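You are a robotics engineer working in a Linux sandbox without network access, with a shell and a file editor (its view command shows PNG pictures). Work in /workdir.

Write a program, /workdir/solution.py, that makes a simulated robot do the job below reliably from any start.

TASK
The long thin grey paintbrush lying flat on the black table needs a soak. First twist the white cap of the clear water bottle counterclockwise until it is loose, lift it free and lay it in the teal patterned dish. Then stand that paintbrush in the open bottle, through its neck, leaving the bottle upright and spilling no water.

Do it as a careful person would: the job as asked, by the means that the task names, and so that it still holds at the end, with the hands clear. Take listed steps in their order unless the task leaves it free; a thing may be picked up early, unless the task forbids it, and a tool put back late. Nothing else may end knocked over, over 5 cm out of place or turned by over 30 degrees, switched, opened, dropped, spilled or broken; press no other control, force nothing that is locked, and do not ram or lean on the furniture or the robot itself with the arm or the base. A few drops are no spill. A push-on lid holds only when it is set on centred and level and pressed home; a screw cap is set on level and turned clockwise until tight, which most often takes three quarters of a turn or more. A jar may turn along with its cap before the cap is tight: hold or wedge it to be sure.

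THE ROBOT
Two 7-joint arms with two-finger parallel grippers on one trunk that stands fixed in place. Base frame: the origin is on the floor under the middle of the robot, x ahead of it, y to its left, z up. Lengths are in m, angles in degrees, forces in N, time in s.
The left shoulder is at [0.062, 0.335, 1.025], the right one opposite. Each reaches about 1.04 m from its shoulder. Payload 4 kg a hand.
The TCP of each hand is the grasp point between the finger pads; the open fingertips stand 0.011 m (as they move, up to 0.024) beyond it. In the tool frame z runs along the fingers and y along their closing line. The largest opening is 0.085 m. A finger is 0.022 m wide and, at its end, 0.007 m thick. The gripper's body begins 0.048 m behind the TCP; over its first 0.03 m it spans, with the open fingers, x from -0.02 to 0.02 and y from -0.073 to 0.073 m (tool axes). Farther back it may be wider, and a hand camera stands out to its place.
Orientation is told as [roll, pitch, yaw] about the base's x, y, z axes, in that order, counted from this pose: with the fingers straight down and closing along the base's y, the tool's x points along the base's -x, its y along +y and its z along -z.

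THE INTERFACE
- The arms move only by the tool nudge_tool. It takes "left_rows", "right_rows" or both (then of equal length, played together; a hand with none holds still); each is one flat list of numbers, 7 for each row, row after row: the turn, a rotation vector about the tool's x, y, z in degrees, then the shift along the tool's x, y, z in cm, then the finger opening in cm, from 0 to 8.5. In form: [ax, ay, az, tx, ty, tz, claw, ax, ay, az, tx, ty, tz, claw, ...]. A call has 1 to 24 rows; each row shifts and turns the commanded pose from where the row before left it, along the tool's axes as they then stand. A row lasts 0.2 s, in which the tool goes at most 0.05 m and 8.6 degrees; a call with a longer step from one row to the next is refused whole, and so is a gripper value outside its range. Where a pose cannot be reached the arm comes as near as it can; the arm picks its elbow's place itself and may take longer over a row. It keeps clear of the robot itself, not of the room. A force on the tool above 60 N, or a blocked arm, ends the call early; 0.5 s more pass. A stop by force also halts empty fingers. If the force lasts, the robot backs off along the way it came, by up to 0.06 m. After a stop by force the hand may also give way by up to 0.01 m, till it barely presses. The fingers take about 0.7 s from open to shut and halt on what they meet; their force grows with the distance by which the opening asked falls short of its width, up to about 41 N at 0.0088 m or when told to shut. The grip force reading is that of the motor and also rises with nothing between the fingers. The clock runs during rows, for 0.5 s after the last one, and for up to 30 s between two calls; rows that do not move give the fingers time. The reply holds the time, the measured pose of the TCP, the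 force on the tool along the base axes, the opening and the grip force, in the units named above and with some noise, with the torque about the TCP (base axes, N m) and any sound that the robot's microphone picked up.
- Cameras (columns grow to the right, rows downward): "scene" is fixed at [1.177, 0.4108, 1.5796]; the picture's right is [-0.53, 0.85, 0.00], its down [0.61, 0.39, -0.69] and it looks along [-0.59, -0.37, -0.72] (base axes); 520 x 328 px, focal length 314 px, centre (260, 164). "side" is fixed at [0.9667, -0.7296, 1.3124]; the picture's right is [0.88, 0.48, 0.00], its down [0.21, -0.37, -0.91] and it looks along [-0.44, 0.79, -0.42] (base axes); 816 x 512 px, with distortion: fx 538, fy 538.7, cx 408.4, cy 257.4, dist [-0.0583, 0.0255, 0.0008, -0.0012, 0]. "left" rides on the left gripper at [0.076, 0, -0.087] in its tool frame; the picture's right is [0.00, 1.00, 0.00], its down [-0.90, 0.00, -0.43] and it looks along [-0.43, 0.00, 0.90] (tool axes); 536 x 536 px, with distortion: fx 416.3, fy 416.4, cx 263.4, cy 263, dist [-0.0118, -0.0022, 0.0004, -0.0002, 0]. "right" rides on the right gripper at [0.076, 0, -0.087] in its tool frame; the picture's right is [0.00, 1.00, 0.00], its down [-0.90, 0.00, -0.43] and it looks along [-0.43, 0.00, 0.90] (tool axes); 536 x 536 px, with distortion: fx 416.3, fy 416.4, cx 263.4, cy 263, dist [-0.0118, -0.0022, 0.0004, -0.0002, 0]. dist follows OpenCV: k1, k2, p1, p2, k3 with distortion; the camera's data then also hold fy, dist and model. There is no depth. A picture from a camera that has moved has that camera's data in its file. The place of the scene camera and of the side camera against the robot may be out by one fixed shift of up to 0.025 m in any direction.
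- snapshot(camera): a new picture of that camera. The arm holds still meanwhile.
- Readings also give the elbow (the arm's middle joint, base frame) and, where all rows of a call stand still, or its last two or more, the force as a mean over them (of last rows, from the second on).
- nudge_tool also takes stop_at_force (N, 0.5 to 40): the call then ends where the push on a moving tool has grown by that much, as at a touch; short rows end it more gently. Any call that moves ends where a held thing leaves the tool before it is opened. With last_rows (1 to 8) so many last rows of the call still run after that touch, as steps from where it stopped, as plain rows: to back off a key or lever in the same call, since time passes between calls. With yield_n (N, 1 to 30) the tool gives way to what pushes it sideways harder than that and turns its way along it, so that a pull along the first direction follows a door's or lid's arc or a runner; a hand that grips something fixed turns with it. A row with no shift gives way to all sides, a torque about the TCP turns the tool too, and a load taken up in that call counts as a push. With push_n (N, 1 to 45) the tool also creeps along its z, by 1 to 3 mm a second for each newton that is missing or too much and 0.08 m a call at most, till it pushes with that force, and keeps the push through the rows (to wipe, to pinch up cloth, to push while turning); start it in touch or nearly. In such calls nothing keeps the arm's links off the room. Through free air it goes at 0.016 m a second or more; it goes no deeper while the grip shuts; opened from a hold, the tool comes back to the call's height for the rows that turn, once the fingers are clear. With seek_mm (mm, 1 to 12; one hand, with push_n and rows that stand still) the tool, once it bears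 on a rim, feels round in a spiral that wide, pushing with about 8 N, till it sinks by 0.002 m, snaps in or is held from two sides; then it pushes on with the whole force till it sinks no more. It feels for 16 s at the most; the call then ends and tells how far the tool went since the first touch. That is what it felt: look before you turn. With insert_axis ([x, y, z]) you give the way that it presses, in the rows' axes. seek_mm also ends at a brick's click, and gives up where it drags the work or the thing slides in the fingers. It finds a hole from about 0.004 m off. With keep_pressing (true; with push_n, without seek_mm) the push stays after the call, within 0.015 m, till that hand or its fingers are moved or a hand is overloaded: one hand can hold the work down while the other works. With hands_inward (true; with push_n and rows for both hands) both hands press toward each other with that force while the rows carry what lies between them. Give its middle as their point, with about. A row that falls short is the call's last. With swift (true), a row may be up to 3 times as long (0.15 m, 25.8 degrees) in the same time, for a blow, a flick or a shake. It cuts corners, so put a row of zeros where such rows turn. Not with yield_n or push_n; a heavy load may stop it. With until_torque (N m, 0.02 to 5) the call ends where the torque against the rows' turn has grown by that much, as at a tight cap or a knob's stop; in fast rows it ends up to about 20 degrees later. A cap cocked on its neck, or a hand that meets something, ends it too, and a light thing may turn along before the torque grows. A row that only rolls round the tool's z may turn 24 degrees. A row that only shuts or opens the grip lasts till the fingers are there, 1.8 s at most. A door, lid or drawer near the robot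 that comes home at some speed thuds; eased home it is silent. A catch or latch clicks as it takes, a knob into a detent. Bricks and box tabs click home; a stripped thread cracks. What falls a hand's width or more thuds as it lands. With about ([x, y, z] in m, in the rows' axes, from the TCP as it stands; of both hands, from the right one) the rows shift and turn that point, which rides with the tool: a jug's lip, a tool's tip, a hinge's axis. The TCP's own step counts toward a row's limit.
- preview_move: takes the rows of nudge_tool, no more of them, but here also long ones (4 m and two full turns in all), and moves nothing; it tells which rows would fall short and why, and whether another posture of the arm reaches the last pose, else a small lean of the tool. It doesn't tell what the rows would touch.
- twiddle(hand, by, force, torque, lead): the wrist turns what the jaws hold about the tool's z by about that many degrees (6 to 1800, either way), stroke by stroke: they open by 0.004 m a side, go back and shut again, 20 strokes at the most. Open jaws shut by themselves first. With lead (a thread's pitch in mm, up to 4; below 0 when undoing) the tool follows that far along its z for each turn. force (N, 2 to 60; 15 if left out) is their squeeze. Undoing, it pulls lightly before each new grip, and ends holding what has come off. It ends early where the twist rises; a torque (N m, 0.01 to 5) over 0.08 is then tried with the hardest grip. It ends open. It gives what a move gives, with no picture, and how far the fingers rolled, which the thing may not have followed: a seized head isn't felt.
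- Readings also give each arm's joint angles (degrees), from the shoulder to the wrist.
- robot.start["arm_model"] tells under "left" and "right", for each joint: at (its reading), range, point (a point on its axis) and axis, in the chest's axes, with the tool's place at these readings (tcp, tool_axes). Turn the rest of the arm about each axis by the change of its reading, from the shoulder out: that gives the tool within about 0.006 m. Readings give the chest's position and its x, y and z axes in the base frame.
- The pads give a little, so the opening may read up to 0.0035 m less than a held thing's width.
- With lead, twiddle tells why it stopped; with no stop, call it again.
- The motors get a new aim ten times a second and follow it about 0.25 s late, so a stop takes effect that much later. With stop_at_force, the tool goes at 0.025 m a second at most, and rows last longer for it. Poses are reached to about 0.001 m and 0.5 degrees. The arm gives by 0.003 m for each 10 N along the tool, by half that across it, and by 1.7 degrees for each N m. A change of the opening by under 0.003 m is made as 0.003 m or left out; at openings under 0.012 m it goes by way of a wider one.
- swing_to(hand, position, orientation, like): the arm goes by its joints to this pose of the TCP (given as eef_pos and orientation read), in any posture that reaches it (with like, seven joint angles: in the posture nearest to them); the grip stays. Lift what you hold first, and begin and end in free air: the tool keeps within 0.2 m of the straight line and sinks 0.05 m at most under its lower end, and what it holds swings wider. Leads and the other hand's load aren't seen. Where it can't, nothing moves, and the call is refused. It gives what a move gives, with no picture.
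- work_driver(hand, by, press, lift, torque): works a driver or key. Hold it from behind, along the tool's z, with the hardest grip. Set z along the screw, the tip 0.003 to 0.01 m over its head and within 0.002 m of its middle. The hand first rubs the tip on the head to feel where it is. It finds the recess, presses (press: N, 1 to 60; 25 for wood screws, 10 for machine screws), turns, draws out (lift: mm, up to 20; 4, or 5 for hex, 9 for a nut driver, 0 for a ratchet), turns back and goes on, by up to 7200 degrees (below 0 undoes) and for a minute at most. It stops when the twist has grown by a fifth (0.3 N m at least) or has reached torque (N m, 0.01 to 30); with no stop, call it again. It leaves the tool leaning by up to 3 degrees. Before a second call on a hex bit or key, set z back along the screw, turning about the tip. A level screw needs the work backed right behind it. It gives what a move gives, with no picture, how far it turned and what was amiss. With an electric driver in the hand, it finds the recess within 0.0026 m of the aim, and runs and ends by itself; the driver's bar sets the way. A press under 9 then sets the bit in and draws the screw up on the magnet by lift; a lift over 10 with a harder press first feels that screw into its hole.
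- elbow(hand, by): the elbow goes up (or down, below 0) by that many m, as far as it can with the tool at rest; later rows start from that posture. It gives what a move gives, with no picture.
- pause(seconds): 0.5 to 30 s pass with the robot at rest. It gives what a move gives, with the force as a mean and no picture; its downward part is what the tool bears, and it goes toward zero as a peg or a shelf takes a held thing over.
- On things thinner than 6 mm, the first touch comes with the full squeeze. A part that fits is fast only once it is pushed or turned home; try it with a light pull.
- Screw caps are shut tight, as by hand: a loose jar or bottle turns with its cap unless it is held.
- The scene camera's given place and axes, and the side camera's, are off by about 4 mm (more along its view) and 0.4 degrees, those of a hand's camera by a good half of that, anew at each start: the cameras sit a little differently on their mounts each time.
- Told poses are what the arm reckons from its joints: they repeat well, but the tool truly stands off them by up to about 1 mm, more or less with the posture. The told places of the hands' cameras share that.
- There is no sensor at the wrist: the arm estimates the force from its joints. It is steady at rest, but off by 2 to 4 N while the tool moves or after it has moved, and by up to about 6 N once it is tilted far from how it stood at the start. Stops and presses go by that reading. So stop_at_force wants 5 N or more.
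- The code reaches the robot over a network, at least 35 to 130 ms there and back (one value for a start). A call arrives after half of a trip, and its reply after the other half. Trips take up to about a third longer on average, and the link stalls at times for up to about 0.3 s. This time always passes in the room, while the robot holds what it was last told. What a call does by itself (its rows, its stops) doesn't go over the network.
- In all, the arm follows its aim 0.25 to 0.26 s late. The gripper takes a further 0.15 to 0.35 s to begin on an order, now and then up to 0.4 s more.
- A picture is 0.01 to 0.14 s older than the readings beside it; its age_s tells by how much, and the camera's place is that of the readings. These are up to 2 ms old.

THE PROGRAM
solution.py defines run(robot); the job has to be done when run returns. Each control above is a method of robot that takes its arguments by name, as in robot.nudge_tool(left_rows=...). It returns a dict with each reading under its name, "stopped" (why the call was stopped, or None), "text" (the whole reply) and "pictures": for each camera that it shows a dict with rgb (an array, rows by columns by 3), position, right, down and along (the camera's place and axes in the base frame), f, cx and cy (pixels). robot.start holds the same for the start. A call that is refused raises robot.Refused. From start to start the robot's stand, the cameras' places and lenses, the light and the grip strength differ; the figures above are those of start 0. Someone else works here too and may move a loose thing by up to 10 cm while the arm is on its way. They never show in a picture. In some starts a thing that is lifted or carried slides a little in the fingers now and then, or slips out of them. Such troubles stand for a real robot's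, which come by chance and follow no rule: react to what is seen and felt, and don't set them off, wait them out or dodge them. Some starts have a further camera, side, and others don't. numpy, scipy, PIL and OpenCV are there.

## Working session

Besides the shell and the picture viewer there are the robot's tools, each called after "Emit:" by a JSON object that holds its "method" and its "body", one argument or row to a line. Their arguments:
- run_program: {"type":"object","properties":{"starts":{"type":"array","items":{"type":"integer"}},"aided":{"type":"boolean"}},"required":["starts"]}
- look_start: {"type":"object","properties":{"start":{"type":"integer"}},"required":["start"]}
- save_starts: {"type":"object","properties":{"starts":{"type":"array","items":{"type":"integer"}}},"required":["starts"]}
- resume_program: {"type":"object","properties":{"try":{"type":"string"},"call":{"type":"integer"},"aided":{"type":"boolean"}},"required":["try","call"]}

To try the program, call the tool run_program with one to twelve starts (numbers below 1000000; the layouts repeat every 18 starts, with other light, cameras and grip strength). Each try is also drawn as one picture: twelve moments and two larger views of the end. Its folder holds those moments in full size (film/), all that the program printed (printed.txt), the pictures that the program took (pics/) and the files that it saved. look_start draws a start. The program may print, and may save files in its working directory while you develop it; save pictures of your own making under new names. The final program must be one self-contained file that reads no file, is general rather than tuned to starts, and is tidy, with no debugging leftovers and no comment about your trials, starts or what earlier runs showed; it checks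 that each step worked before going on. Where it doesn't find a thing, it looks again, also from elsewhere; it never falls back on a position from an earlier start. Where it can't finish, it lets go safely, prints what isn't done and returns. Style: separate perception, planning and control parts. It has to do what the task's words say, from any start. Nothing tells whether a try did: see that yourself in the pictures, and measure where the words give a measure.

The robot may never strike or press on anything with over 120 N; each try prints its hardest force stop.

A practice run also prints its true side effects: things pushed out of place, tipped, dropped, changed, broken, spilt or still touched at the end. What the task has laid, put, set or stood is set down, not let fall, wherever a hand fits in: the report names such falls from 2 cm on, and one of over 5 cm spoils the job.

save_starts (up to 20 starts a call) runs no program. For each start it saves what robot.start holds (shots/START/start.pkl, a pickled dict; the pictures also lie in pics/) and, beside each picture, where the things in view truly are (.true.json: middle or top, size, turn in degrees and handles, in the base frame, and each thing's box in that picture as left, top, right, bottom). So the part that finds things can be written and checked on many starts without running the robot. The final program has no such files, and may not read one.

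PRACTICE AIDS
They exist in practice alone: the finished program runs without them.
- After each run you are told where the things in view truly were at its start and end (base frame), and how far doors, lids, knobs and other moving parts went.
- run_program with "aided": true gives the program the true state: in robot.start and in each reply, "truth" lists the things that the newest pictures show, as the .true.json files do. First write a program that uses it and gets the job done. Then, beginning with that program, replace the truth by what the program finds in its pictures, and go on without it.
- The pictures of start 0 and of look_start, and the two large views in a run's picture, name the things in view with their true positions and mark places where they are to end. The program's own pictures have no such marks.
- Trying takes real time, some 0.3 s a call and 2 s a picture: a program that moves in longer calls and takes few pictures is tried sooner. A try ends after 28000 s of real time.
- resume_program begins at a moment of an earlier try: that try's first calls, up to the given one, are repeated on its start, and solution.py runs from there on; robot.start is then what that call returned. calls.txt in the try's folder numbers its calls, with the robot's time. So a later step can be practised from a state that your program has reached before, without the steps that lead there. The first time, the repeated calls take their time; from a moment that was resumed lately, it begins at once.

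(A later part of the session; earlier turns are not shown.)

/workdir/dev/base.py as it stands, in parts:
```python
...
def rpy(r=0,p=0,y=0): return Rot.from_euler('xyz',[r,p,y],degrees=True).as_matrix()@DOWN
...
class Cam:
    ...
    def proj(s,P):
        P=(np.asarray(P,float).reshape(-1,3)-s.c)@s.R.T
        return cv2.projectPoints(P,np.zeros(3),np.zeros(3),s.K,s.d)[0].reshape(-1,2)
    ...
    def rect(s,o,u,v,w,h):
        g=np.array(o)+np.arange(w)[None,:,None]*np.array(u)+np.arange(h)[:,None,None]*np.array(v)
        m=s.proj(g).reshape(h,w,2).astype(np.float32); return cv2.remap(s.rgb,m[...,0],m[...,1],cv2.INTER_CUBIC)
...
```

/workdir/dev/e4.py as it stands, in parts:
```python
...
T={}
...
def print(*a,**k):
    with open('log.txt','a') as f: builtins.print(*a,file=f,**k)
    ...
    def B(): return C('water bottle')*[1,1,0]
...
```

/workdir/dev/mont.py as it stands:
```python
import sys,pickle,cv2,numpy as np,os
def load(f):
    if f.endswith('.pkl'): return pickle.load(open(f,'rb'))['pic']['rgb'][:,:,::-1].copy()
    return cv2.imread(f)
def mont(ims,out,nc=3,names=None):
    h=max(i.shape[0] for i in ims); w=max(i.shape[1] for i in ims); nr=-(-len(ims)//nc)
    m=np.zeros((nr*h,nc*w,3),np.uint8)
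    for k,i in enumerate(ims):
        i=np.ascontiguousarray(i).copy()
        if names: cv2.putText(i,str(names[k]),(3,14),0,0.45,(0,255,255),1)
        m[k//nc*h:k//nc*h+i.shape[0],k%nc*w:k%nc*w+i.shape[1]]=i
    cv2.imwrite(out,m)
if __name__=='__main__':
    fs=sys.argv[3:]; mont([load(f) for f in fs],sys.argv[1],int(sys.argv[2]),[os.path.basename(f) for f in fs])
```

Emit:
{"method": "run_program", "body": {
  "starts": [0,1,2,3,4,5,6,7],
  "aided": true
}}

```text
start 0: the program ran to its end; ended at 148 s after 99 calls; force stops 0; side effects: none; picture: runs/006_start0/film.png
truly, at the start (base frame, m): water bottle middle [0.77, -0.09, 0.832], turned -90.0 degrees; grey paintbrush middle [0.74, 0.37, 0.746], turned 0.0 degrees
truly, at the end (base frame, m): water bottle middle [0.772, -0.09, 0.832], turned -88.0 degrees; grey paintbrush middle [0.773, -0.092, 0.844], turned 126.0 degrees; bottle cap middle [0.75, -0.316, 0.764], turned -120.0 degrees; filler crumb middle [0.912, -0.082, 0.741], turned -39.0 degrees; patterned dish middle [0.753, -0.314, 0.75], turned 166.0 degrees; stencilled serif letter middle [0.813, 0.157, 0.755], turned -90.0 degrees; daisy letter middle [0.938, 0.024, 0.758], turned -90.0 degrees; flowered mug middle [1.011, -0.145, 0.791], turned -154.0 degrees; tub lid middle [1.004, 0.161, 0.789], turned -144.0 degrees; filler tub middle [1.004, 0.161, 0.765], turned -144.0 degrees; mosaic letter middle [0.918, 0.323, 0.755], turned -90.0 degrees

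start 1: the program ran to its end; ended at 149 s after 99 calls; force stops 0; side effects: none; picture: runs/006_start1/film.png
truly, at the start (base frame, m): water bottle middle [0.77, -0.14, 0.832], turned -90.0 degrees; grey paintbrush middle [0.74, 0.32, 0.746], turned 0.0 degrees
truly, at the end (base frame, m): water bottle middle [0.772, -0.14, 0.832], turned -90.0 degrees; grey paintbrush middle [0.77, -0.142, 0.844], turned 128.0 degrees; bottle cap middle [0.75, -0.364, 0.764], turned -109.0 degrees; filler crumb middle [0.912, -0.132, 0.741], turned -39.0 degrees; patterned dish middle [0.752, -0.364, 0.75], turned 166.0 degrees; stencilled serif letter middle [0.813, 0.106, 0.755], turned -90.0 degrees; daisy letter middle [0.938, -0.026, 0.758], turned -90.0 degrees; flowered mug middle [1.011, -0.195, 0.791], turned -154.0 degrees; tub lid middle [1.004, 0.11, 0.789], turned -144.0 degrees; mosaic letter middle [0.918, 0.272, 0.755], turned -90.0 degrees; filler tub middle [1.004, 0.11, 0.765], turned -144.0 degrees

start 2: the program ran to its end; ended at 150 s after 99 calls; force stops 0; side effects: none; picture: runs/006_start2/film.png
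truly, at the start (base frame, m): water bottle middle [0.72, -0.14, 0.832], turned -90.0 degrees; grey paintbrush middle [0.69, 0.32, 0.746], turned 0.0 degrees; bottle cap middle [0.72, -0.142, 0.934], turned -90.0 degrees
truly, at the end (base frame, m): water bottle middle [0.721, -0.141, 0.832], turned -91.0 degrees; grey paintbrush middle [0.721, -0.141, 0.844], turned -49.0 degrees; bottle cap middle [0.701, -0.367, 0.764], turned -116.0 degrees; filler crumb middle [0.862, -0.132, 0.741], turned -39.0 degrees; patterned dish middle [0.702, -0.364, 0.75], turned 166.0 degrees; stencilled serif letter middle [0.763, 0.107, 0.755], turned -90.0 degrees; daisy letter middle [0.888, -0.026, 0.758], turned -90.0 degrees; flowered mug middle [0.961, -0.195, 0.791], turned -154.0 degrees; mosaic letter middle [0.868, 0.273, 0.755], turned -90.0 degrees; tub lid middle [0.954, 0.111, 0.789], turned -144.0 degrees; filler tub middle [0.954, 0.111, 0.765], turned -144.0 degrees

start 3: the program ran to its end; ended at 148 s after 105 calls; force stops 0; side effects: none; picture: runs/006_start3/film.png
truly, at the start (base frame, m): water bottle middle [0.77, -0.09, 0.832], turned -90.0 degrees; grey paintbrush middle [0.74, 0.37, 0.746], turned 0.0 degrees
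truly, at the end (base frame, m): water bottle middle [0.77, -0.091, 0.832], turned -89.0 degrees; grey paintbrush middle [0.77, -0.092, 0.844], turned 128.0 degrees; bottle cap middle [0.753, -0.311, 0.764], turned -108.0 degrees; filler crumb middle [0.912, -0.082, 0.741], turned -39.0 degrees; patterned dish middle [0.752, -0.314, 0.75], turned 166.0 degrees; stencilled serif letter middle [0.813, 0.156, 0.755], turned -90.0 degrees; daisy letter middle [0.938, 0.024, 0.758], turned -90.0 degrees; flowered mug middle [1.011, -0.145, 0.791], turned -154.0 degrees; tub lid middle [1.004, 0.16, 0.789], turned -144.0 degrees; filler tub middle [1.004, 0.16, 0.765], turned -144.0 degrees; mosaic letter middle [0.918, 0.322, 0.755], turned -90.0 degrees

start 4: the program ran to its end; ended at 151 s after 99 calls; force stops 0; side effects: none; picture: runs/006_start4/film.png
truly, at the start (base frame, m): water bottle middle [0.77, -0.14, 0.832], turned -90.0 degrees; grey paintbrush middle [0.74, 0.32, 0.746], turned 0.0 degrees; bottle cap middle [0.77, -0.142, 0.934], turned -90.0 degrees
truly, at the end (base frame, m): water bottle middle [0.77, -0.141, 0.832], turned -90.0 degrees; grey paintbrush middle [0.77, -0.143, 0.844], turned 123.0 degrees; bottle cap middle [0.751, -0.366, 0.764], turned -106.0 degrees; filler crumb middle [0.912, -0.132, 0.741], turned -39.0 degrees; patterned dish middle [0.752, -0.364, 0.75], turned 166.0 degrees; stencilled serif letter middle [0.813, 0.106, 0.755], turned -90.0 degrees; daisy letter middle [0.938, -0.026, 0.758], turned -90.0 degrees; flowered mug middle [1.011, -0.195, 0.791], turned -154.0 degrees; tub lid middle [1.004, 0.11, 0.789], turned -144.0 degrees; mosaic letter middle [0.918, 0.272, 0.755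], turned -90.0 degrees; filler tub middle [1.004, 0.11, 0.765], turned -144.0 degrees

start 5: the program ran to its end; ended at 153 s after 99 calls; force stops 0; side effects: none; picture: runs/006_start5/film.png
truly, at the start (base frame, m): water bottle middle [0.72, -0.14, 0.832], turned -90.0 degrees; grey paintbrush middle [0.69, 0.32, 0.746], turned 0.0 degrees; bottle cap middle [0.72, -0.142, 0.934], turned -90.0 degrees
truly, at the end (base frame, m): water bottle middle [0.721, -0.141, 0.832], turned -91.0 degrees; grey paintbrush middle [0.72, -0.143, 0.844], turned 138.0 degrees; bottle cap middle [0.701, -0.364, 0.764], turned -111.0 degrees; filler crumb middle [0.862, -0.132, 0.741], turned -39.0 degrees; patterned dish middle [0.702, -0.364, 0.75], turned 166.0 degrees; stencilled serif letter middle [0.763, 0.107, 0.755], turned -90.0 degrees; daisy letter middle [0.888, -0.026, 0.758], turned -90.0 degrees; flowered mug middle [0.961, -0.195, 0.791], turned -154.0 degrees; mosaic letter middle [0.868, 0.273, 0.755], turned -90.0 degrees; tub lid middle [0.954, 0.111, 0.789], turned -144.0 degrees; filler tub middle [0.954, 0.111, 0.765], turned -144.0 degrees

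start 6: the program ran to its end; ended at 145 s after 105 calls; force stops 0; side effects: none; picture: runs/006_start6/film.png
truly, at the start (base frame, m): water bottle middle [0.77, -0.09, 0.832], turned -90.0 degrees; grey paintbrush middle [0.74, 0.37, 0.746], turned 0.0 degrees
truly, at the end (base frame, m): water bottle middle [0.77, -0.09, 0.832], turned -89.0 degrees; grey paintbrush middle [0.769, -0.088, 0.844], turned 20.0 degrees; bottle cap middle [0.752, -0.314, 0.764], turned -107.0 degrees; filler crumb middle [0.912, -0.082, 0.741], turned -39.0 degrees; patterned dish middle [0.752, -0.314, 0.75], turned 166.0 degrees; stencilled serif letter middle [0.813, 0.156, 0.755], turned -90.0 degrees; daisy letter middle [0.938, 0.024, 0.758], turned -90.0 degrees; flowered mug middle [1.011, -0.145, 0.791], turned -154.0 degrees; tub lid middle [1.004, 0.16, 0.789], turned -144.0 degrees; filler tub middle [1.004, 0.16, 0.765], turned -144.0 degrees; mosaic letter middle [0.918, 0.322, 0.755], turned -90.0 degrees

start 7: the program ran to its end; ended at 151 s after 99 calls; force stops 0; side effects: none; picture: runs/006_start7/film.png
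truly, at the start (base frame, m): water bottle middle [0.77, -0.14, 0.832], turned -90.0 degrees; grey paintbrush middle [0.74, 0.32, 0.746], turned 0.0 degrees
truly, at the end (base frame, m): water bottle middle [0.77, -0.141, 0.832], turned -91.0 degrees; grey paintbrush middle [0.771, -0.14, 0.844], turned 121.0 degrees; bottle cap middle [0.751, -0.365, 0.764], turned -113.0 degrees; filler crumb middle [0.912, -0.132, 0.741], turned -39.0 degrees; patterned dish middle [0.752, -0.364, 0.75], turned 166.0 degrees; stencilled serif letter middle [0.813, 0.107, 0.755], turned -90.0 degrees; daisy letter middle [0.938, -0.026, 0.758], turned -90.0 degrees; flowered mug middle [1.011, -0.195, 0.791], turned -154.0 degrees; tub lid middle [1.004, 0.111, 0.789], turned -144.0 degrees; mosaic letter middle [0.918, 0.273, 0.755], turned -90.0 degrees; filler tub middle [1.004, 0.111, 0.765], turned -144.0 degrees
```

```bash
cd /workdir; for i in 0 1 2 3 4 5 6 7; do echo == $i; grep -E '^pull [23]|^pull\+' runs/006_start$i/log.txt | cut -c1-90; grep -E 'held' runs/006_start$i/log.txt | sed 's/   held //; s/ \+/ /g' | awk 'NR==1||NR==3||NR>3' | tr '\n' '|' | cut -c1-400; echo;  grep -E '^@ (0|1[5-9]|2[01])' runs/006_start$i/log.txt | grep -v 'bottle cap'; grep '^move' runs/006_start$i/log.txt | grep -v '0.765\]'| cut -c1-170; done
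```

```text
== 0
pull 2 rise 0.0050 lrise 0.0051 F 0.6 -1.0 -7.1 LF -1.5 4.5 0.032
pull 3 rise 0.0073 lrise -0.0003 F 0.0 -0.1 -0.2 LF -3.2 -1.9 0.0348
pull+ 3 rise 0.0142 lrise -0.0001 F 0.0 -0.1 0.3 LF -3.2 -2.0 0.0348
0.0335 [-0.0023 0.0002 0.0005] 3|0.0335 [-0.0024 0. 0.0005] 3|0.0088 [ 0.0875 -0.0003 0.0198] 1|0.0088 [0.0871 0.0002 0.0205] 0|0.0088 [0.0887 0.0003 0.0198] 90|0.0088 [0.0881 0.0005 0.0196] 90|0.0088 [0.0883 0.0005 0.0206] 90|0.0088 [0.0894 0.001 0.0203] 90|

move left [ 0.7605 -0.0736  0.941 ] [ 0.3989  0.5361 10.5   ] [1.2, 66.7, -26.6, 84.0, -128.3, 51.1, -7.2] [4.8, 1.1, 1.8] stopped in row 16 (left hand): the force on the
== 1
pull 2 rise 0.0037 lrise 0.0039 F 0.4 0.0 -7.0 LF -2.2 1.1 0.0317
pull 3 rise 0.0071 lrise 0.0002 F -0.3 1.0 0.2 LF -2.1 -0.9 0.0351
pull+ 3 rise 0.0143 lrise 0.0002 F -0.3 1.0 0.4 LF -2.1 -1.0 0.0351
0.0351 [-0.0015 0. -0.0063] 1|0.0351 [-0.0018 0.0004 -0.0066] 1|0.0088 [ 0.087 -0.0016 0.0191] 1|0.0088 [ 0.0879 -0.0017 0.0189] 1|0.0088 [ 0.089 -0.0002 0.0172] 89|0.0088 [0.0895 0.0009 0.0177] 89|0.0088 [0.0895 0. 0.0174] 89|0.0088 [0.0897 0.0002 0.0177] 89|

move left [ 0.7613 -0.1231  0.941 ] [-0.7375 -2.2207 11.7   ] [6.9, 68.0, -24.8, 78.0, -127.8, 49.2, -11.1] [1.2, -1.4, -2.9] stopped in row 16 (left hand): the force on 
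== 2
pull 2 rise 0.0044 lrise 0.0042 F 0.0 -1.2 -9.2 LF -4.2 1.9 0.0316
pull 3 rise 0.0066 lrise 0.0000 F -2.1 1.7 -0.4 LF -2.7 -3.1 0.0339
pull+ 3 rise 0.0137 lrise 0.0000 F -2.1 1.7 -1.7 LF -2.7 -3.2 0.0339
0.0336 [-0.0007 -0.0007 -0.0073] 6|0.0336 [-0.0013 0.0002 -0.0076] 6|0.0087 [ 0.0879 -0.0001 0.0185] 1|0.0087 [0.0902 0.0004 0.019 ] 1|0.0087 [ 0.091 -0.0002 0.0198] 90|0.0087 [0.0912 0.0006 0.0203] 90|0.0087 [ 0.091 -0.0005 0.0201] 90|0.0087 [ 0.0927 -0.0003 0.0206] 90|

move left [ 0.711  -0.1237  0.941 ] [-0.0519 -0.3927 15.7   ] [11.7, 62.8, -15.1, 87.7, -131.8, 59.3, -12.1] [-0.8, -8.4, -3.2] stopped in row 16 (left hand): the force o
== 3
pull 2 rise 0.0031 lrise 0.0033 F -1.1 -3.2 -11.0 LF 5.0 7.0 0.0321
pull 3 rise 0.0066 lrise -0.0002 F -0.9 -0.7 -0.9 LF 4.7 4.5 0.0348
pull+ 3 rise 0.0135 lrise -0.0002 F -0.9 -0.7 -1.6 LF 4.7 4.3 0.0348
0.0348 [ 0.0003 0.0021 -0.0066] 0|0.0348 [-0.0007 0.0031 -0.0064] 1|0.0087 [ 0.0881 -0.0004 0.0192] 1|0.0087 [ 0.0884 -0.0004 0.0192] 1|0.0087 [0.0898 0.0002 0.0183] 89|0.0087 [0.0897 0.0004 0.0194] 89|0.0087 [0.0894 0.0001 0.0186] 89|0.0087 [ 0.09 -0.0001 0.0184] 89|

@ 21_brush_c 108.9 grey paintbrush [0.74, 0.37, 0.746] -> [0.745, 0.4, 0.746] 1.0 1
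move left [ 0.7585 -0.0746  0.941 ] [ 0.2615 -0.2901 14.    ] [0.9, 66.5, -27.1, 83.8, -126.9, 50.7, -7.8] [-1.9, -1.5, 1.4] stopped in row 16 (left hand): the force on t
== 4
pull 2 rise 0.0039 lrise 0.0038 F 0.7 0.9 -7.6 LF 2.5 6.5 0.0312
pull 3 rise 0.0066 lrise -0.0001 F 0.7 2.9 -0.2 LF 2.9 3.3 0.034
pull+ 3 rise 0.0134 lrise -0.0001 F 0.7 2.9 1.7 LF 2.9 2.9 0.034
0.034 [-0.001 0.0007 -0.0134] 7|0.034 [-0.0016 0.0005 -0.0138] 7|0.0089 [0.0882 0.0002 0.0178] 1|0.0089 [ 0.0887 -0.0002 0.0176] 2|0.0089 [ 0.0883 -0.0014 0.019 ] 89|0.0089 [ 0.0882 -0.0005 0.0179] 88|0.0089 [ 0.088 -0.0001 0.0177] 88|0.0089 [ 0.0897 -0.0001 0.0177] 88|

move left [ 0.7594 -0.1241  0.941 ] [ 0.024 -1.145  8.8  ] [6.3, 68.4, -25.8, 77.9, -126.6, 48.6, -11.2] [2.4, -1.3, -1.1] stopped in row 16 (left hand): the force on the
== 5
pull 2 rise 0.0040 lrise 0.0039 F 0.6 0.6 -8.9 LF -1.6 2.4 0.0319
pull 3 rise 0.0080 lrise 0.0000 F 0.7 -0.4 -0.9 LF -2.2 -2.1 0.0348
pull+ 3 rise 0.0146 lrise 0.0000 F 0.7 -0.4 -1.2 LF -2.2 -2.3 0.0348
0.0348 [-0.0009 0.0004 -0.0077] 1|0.0348 [-0.0013 0.0004 -0.008 ] 1|0.0088 [ 0.0874 -0.0003 0.0183] 1|0.0088 [ 0.0877 -0.0001 0.0184] 2|0.0088 [0.0873 0.0004 0.018 ] 89|0.0088 [ 0.0874 -0.0001 0.0181] 89|0.0088 [0.0871 0.0001 0.0182] 89|0.0088 [ 0.0879 -0.0003 0.0174] 89|

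move left [ 0.711  -0.1237  0.941 ] [ 0.1481 -2.1927 11.    ] [11.5, 63.3, -15.9, 87.5, -131.9, 58.5, -11.9] [-1.9, -3.6, 2.1] stopped in row 16 (left hand): the force on
== 6
pull 2 rise 0.0030 lrise 0.0032 F 0.6 -1.9 -12.1 LF 7.3 8.6 0.032
pull 3 rise 0.0069 lrise -0.0002 F 2.4 -0.4 -2.2 LF 7.4 7.4 0.0347
pull+ 3 rise 0.0141 lrise -0.0002 F 2.4 -0.4 -1.6 LF 7.4 7.4 0.0347
0.0347 [-0.001 0.0005 -0.0079] 1|0.0347 [-0.0005 0.0006 -0.0078] 1|0.0087 [0.0877 0.0002 0.0187] 1|0.0087 [0.0888 0.0003 0.0191] 1|0.0087 [ 0.0916 -0.0003 0.02 ] 90|0.0087 [0.0909 0.0001 0.0196] 90|0.0087 [ 0.0911 -0.0005 0.0195] 90|0.0085 [0.0935 0.0003 0.0192] 90|

@ 21_brush_c 106.7 grey paintbrush [0.74, 0.37, 0.746] -> [0.731, 0.341, 0.746] -3.0 1
move left [ 0.7585 -0.0736  0.941 ] [ 0.2785  1.2218 11.5   ] [2.0, 66.2, -24.7, 84.2, -128.2, 52.8, -8.2] [-0.6, 1.3, 2.3] stopped in row 16 (left hand): the force on th
== 7
pull 2 rise 0.0031 lrise 0.0034 F 1.1 2.5 -6.4 LF 5.9 8.9 0.0321
pull 3 rise 0.0066 lrise 0.0000 F 1.1 2.4 -0.2 LF 6.2 6.1 0.0339
pull+ 3 rise 0.0131 lrise -0.0001 F 1.1 2.4 1.7 LF 6.2 6.1 0.0339
0.0339 [-0.0007 0. -0.0068] 4|0.0339 [ 0.0002 0.0005 -0.007 ] 4|0.0087 [0.0875 0.0002 0.0193] 1|0.0087 [0.0876 0.0003 0.0193] 1|0.0087 [ 0.0877 -0. 0.0186] 89|0.0087 [ 0.0883 -0.0007 0.0189] 89|0.0087 [ 0.0879 -0.0009 0.0192] 89|0.0087 [ 0.0882 -0.0005 0.0184] 89|

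move left [ 0.7594 -0.1241  0.941 ] [ 1.924 -1.245 10.2  ] [5.9, 68.8, -26.9, 77.6, -126.7, 48.3, -9.8] [4.4, -0.7, 3.2] stopped in row 16 (left hand): the force on the t
```

```bash
cd /workdir; tail -9 runs/006_start0/log.txt | cut -c1-220; d=runs/006_start0; python3 dev/mont.py /tmp/a.png 3 $d/d_{27,28,30,31,32,33}*.pkl; d=runs/006_start3; python3 dev/mont.py /tmp/b.png 3 $d/d_{01,02,18,19,20,21}*.pkl
```

```text
@ 29_ins_d 134.4 grey paintbrush [0.773, -0.09, 1.052] -> [0.771, -0.09, 1.036] 169.0 90
@ 30_ins_e 136.6 grey paintbrush [0.771, -0.09, 1.036] -> [0.771, -0.089, 1.005] 155.0 90
move left [ 0.7605 -0.0736  0.941 ] [ 0.3989  0.5361 10.5   ] [1.2, 66.7, -26.6, 84.0, -128.3, 51.1, -7.2] [4.8, 1.1, 1.8] stopped in row 16 (left hand): the force on the tool changed by as much as was a 143.5
@ 31_ins_f 143.5 grey paintbrush [0.771, -0.089, 1.005] -> [0.773, -0.089, 0.862] 153.0 90
   held 0.0088 [0.0894 0.001  0.0203] 90
{'name': 'grey paintbrush', 'centre': [0.773, -0.089, 0.862], 'size': [0.2, 0.012, 0.012], 'yaw': 153.0, 'tilt': 90, 'foot_top_z': [0.762, 0.962]}
grip left 4 0.0405 0.0 [5.0, -1.0, 2.0] [0.21, 0.13, -0.28] [0.7605, -0.0735, 0.952] None 145.1
@ 33_end 146.2 grey paintbrush [0.773, -0.089, 0.862] -> [0.773, -0.092, 0.844] 126.0 88
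{'name': 'grey paintbrush', 'centre': [0.773, -0.092, 0.844], 'size': [0.2, 0.012, 0.012], 'yaw': 126.0, 'tilt': 88, 'foot_top_z': [0.744, 0.944]}
```

View /tmp/a.png

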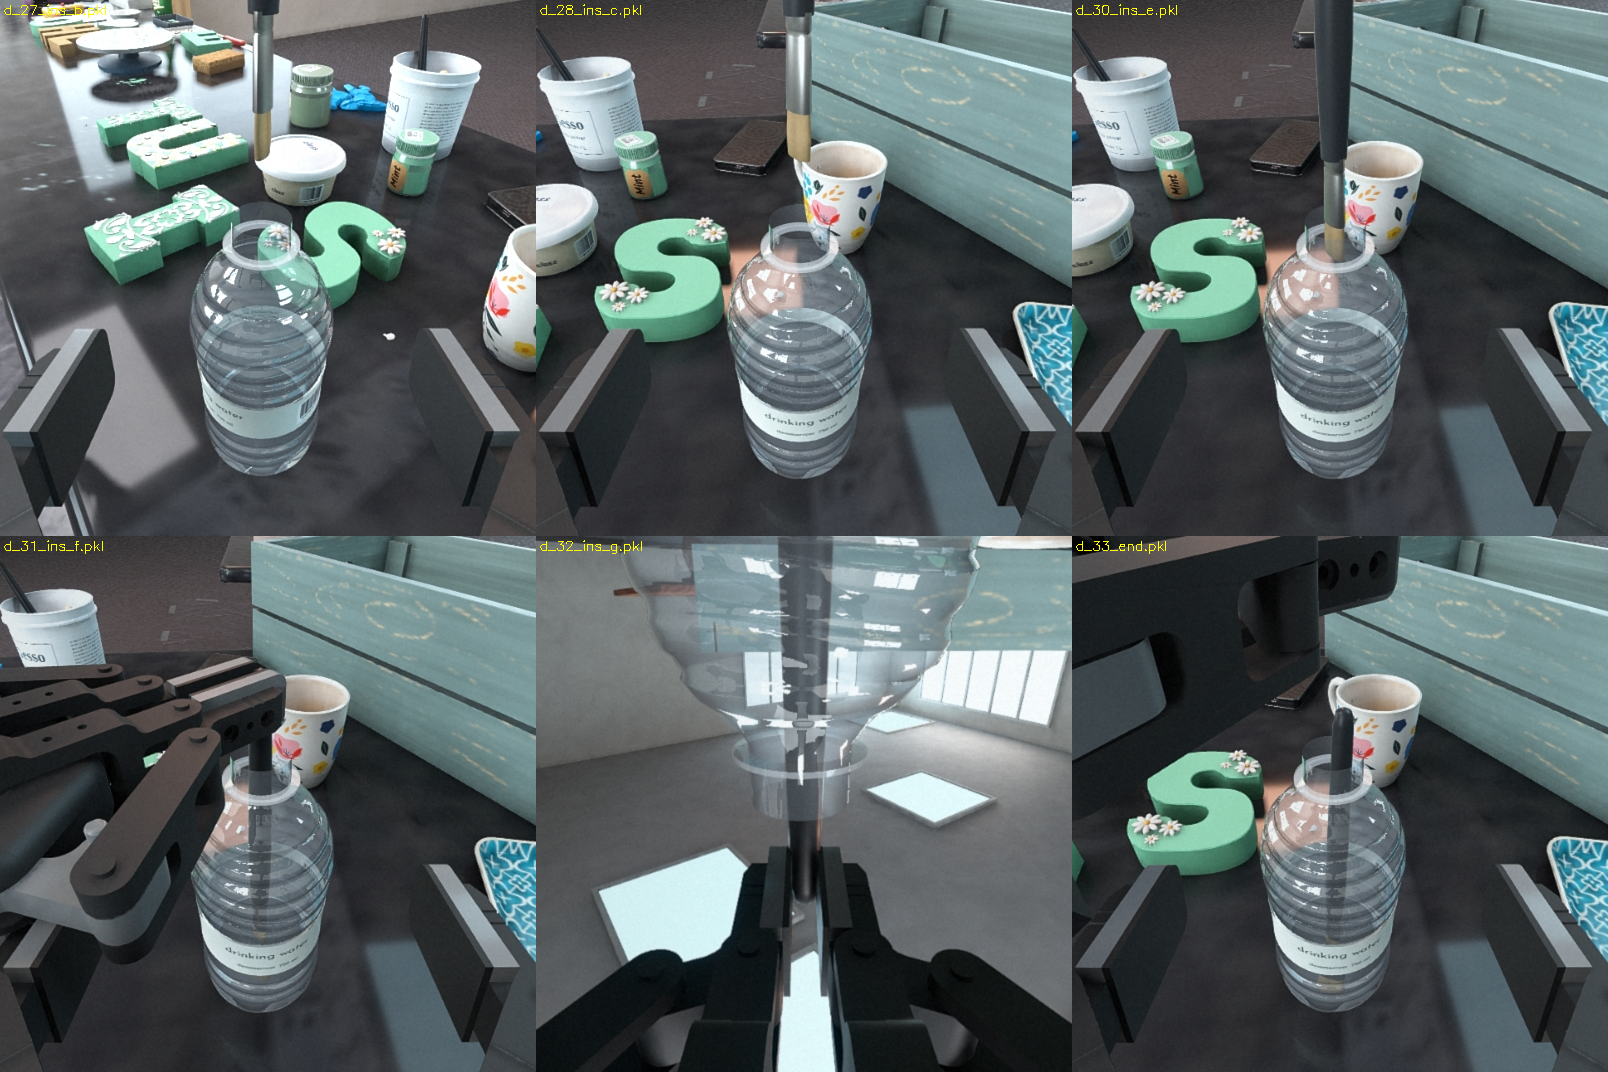

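View /tmp/b.png

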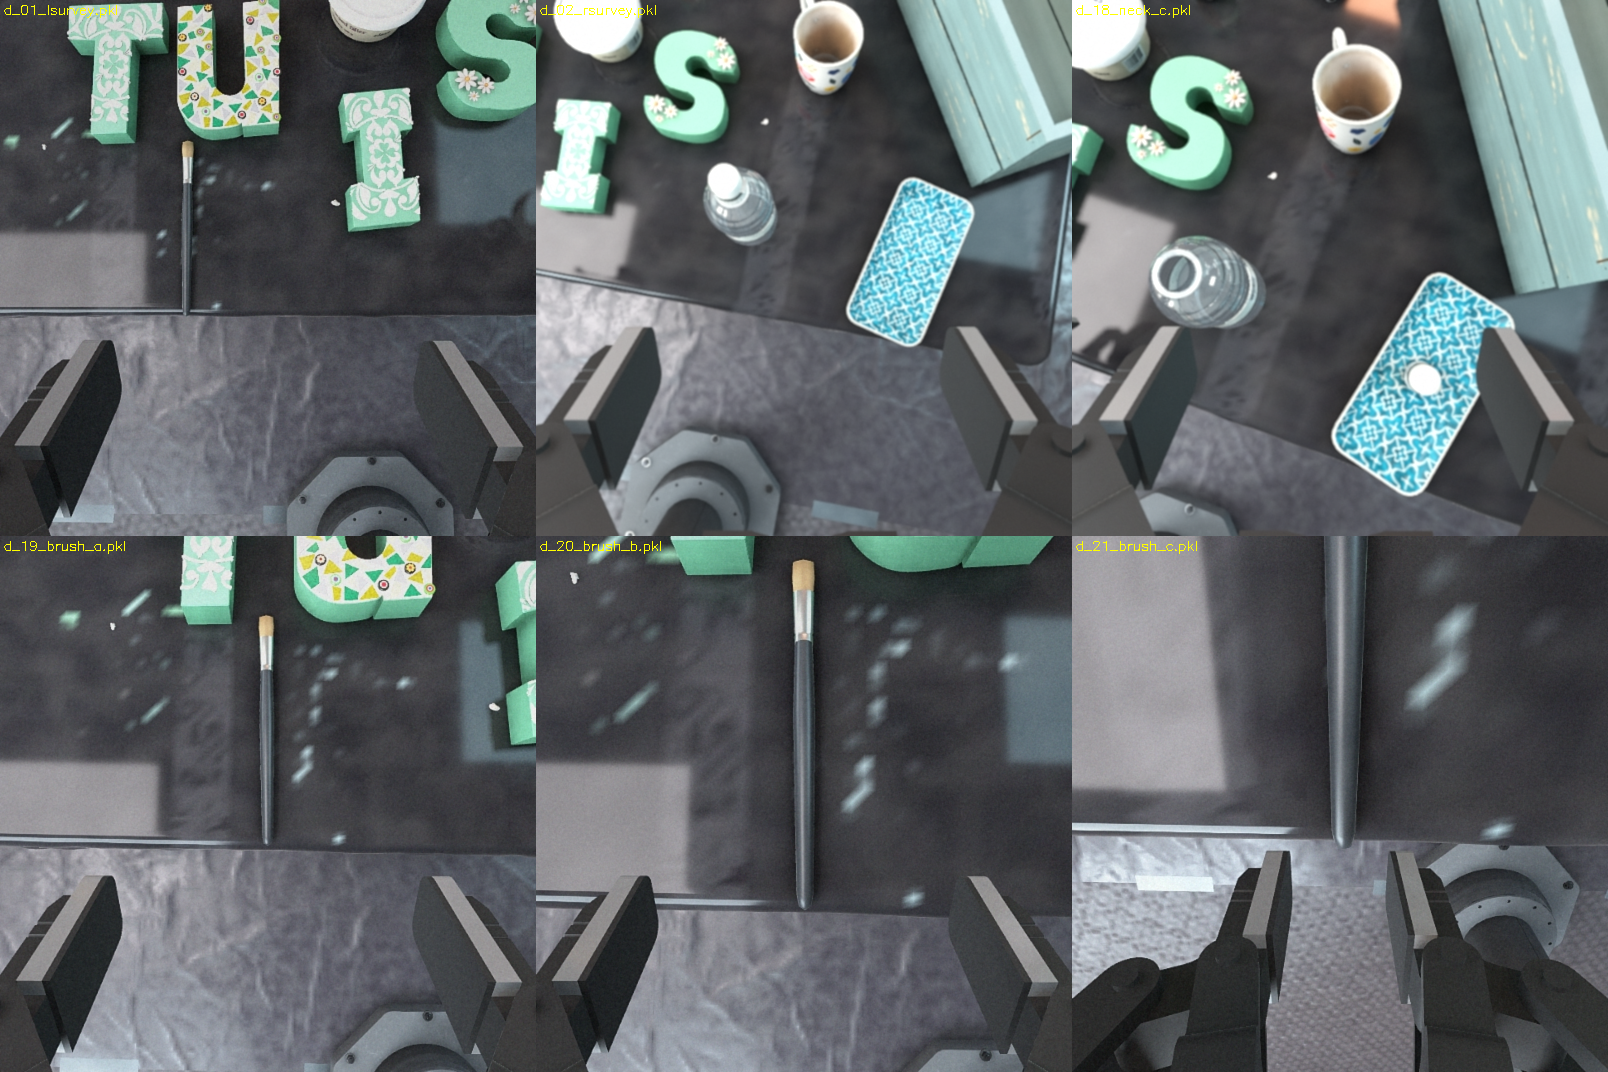

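```bash
cd /workdir/dev; cat > v2.py <<'EOF'
from base import *
from mont import mont
import glob
def toolcam(pic,st,h):
    R=rpy(*st[h+'_orientation']); p=np.array(st[h+'_eef_pos'])
    q=dict(pic); q['position']=R.T@(pic['position']-p)
    for k in('right','down','along'): q[k]=R.T@pic[k]
    return Cam(q)
s=0.0002; acc={}
for h in('left','right'):
    ims=[]
    for i in range(18):
        st=pickle.load(open(f'../shots/{i}/start.pkl','rb')); c=toolcam(st['pictures'][h],st,h)
        ims.append(c.rect([0.011,-0.06,0.02],[0,s,0],[0,0,-s],600,300))
    acc[h]=np.mean(ims,0).astype(np.uint8)
    if h=='left': one=ims[0]
def grid(im):
    im=np.clip(im*1.5,0,255).astype(np.uint8)
    for y in(-0.0425,0.0425,-0.05,0.05): cv2.line(im,(int((y+0.06)/s),0),(int((y+0.06)/s),30),(255,255,0))
    for z in(0.011,-0.0265): cv2.line(im,(250,int((0.02-z)/s)),(350,int((0.02-z)/s)),(255,255,0))
    return im
r=[]
for i,n in((0,'17_neck_b'),(3,'17_neck_b'),(5,'17_neck_b'),(0,'28_ins_c'),(3,'27_ins_b'),(5,'28_ins_c')):
    d=pickle.load(open(f'../runs/006_start{i}/d_{n}.pkl','rb')); B=[t for t in d['state']['truth'] if t['name']=='water bottle'][0]['centre']
    im=Cam(d['pic']).rect([B[0]+0.03,B[1]+0.03,0.912],[0,-s,0],[-s,0,0],300,300).copy()
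    for rr in(0.013,0.018): cv2.circle(im,(150,150),int(rr/s),(255,0,0))
    r.append(im)
m=np.vstack([np.hstack([grid(acc['left']),grid(acc['right'])]),np.hstack([grid(one),r[0],r[1]]),np.hstack(r[2:])])
cv2.imwrite('/tmp/a.png',m[:,:,::-1])
# bristle colours
for i in range(8):
    out=[]
    for n in('01_lsurvey','20_brush_b','27_ins_b','28_ins_c'):
        d=pickle.load(open(f'../runs/006_start{i}/d_{n}.pkl','rb')); c=Cam(d['pic']); t=[t for t in d['state']['truth'] if t['name']=='grey paintbrush'][0]
        P=np.array(t['centre'])+(np.array([0,0,-0.09]) if 'ins' in n else 0.09*np.array([np.cos(np.radians(t['yaw'])),np.sin(np.radians(t['yaw'])),0]))
        u,v=c.proj(P)[0].round().astype(int); pa=c.rgb[v-6:v+7,u-8:u+9].reshape(-1,3).astype(float); k=np.argsort(pa[:,2]-pa[:,0])[:40]; col=pa[k].mean(0)
        g=c.rgb.reshape(-1,3).astype(float); sat=(g.max(1)-g.min(1))/(g.max(1)+1); w=g[(sat<0.25)&(g.max(1)>30)&(g.max(1)<240)].mean(0)
        out.append('%s wb%s'%(col.round().astype(int),(w/w[1]).round(2)[[0,2]]))
    print(i,*out)
EOF
python3 v2.py
```

```text
0 [211 186 144] wb[0.96 1.06] [222 194 148] wb[0.97 1.06] [144 134  99] wb[0.96 1.03] [188 168 128] wb[0.91 1.02]
1 [246 212 159] wb[1.01 1.03] [251 218 163] wb[1.01 1.03] [141 126  94] wb[0.99 1.  ] [214 187 140] wb[0.94 1.  ]
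2 [219 213 178] wb[0.89 1.13] [237 231 189] wb[0.89 1.13] [146 134 105] wb[0.99 1.04] [227 195 150] wb[0.95 1.04]
3 [199 176 137] wb[0.97 1.04] [206 178 134] wb[0.98 1.06] [148 136  99] wb[0.98 1.  ] [230 205 155] wb[0.93 1.  ]
4 [209 184 148] wb[0.97 1.1 ] [216 188 149] wb[0.98 1.11] [125 114  87] wb[0.96 1.04] [184 165 129] wb[0.92 1.04]
5 [239 201 149] wb[1.02 1.01] [239 202 148] wb[1.02 1.02] [142 124  95] wb[1.02 1.01] [222 186 139] wb[0.97 1.01]
6 [199 171 132] wb[0.97 1.05] [229 198 154] wb[0.99 1.07] [161 133  94] wb[1.05 0.98] [180 147 108] wb[0.99 0.97]
7 [224 191 144] wb[1.   1.03] [227 192 142] wb[1.01 1.04] [130 117  88] wb[0.98 1.01] [191 168 126] wb[0.94 1.01]
```

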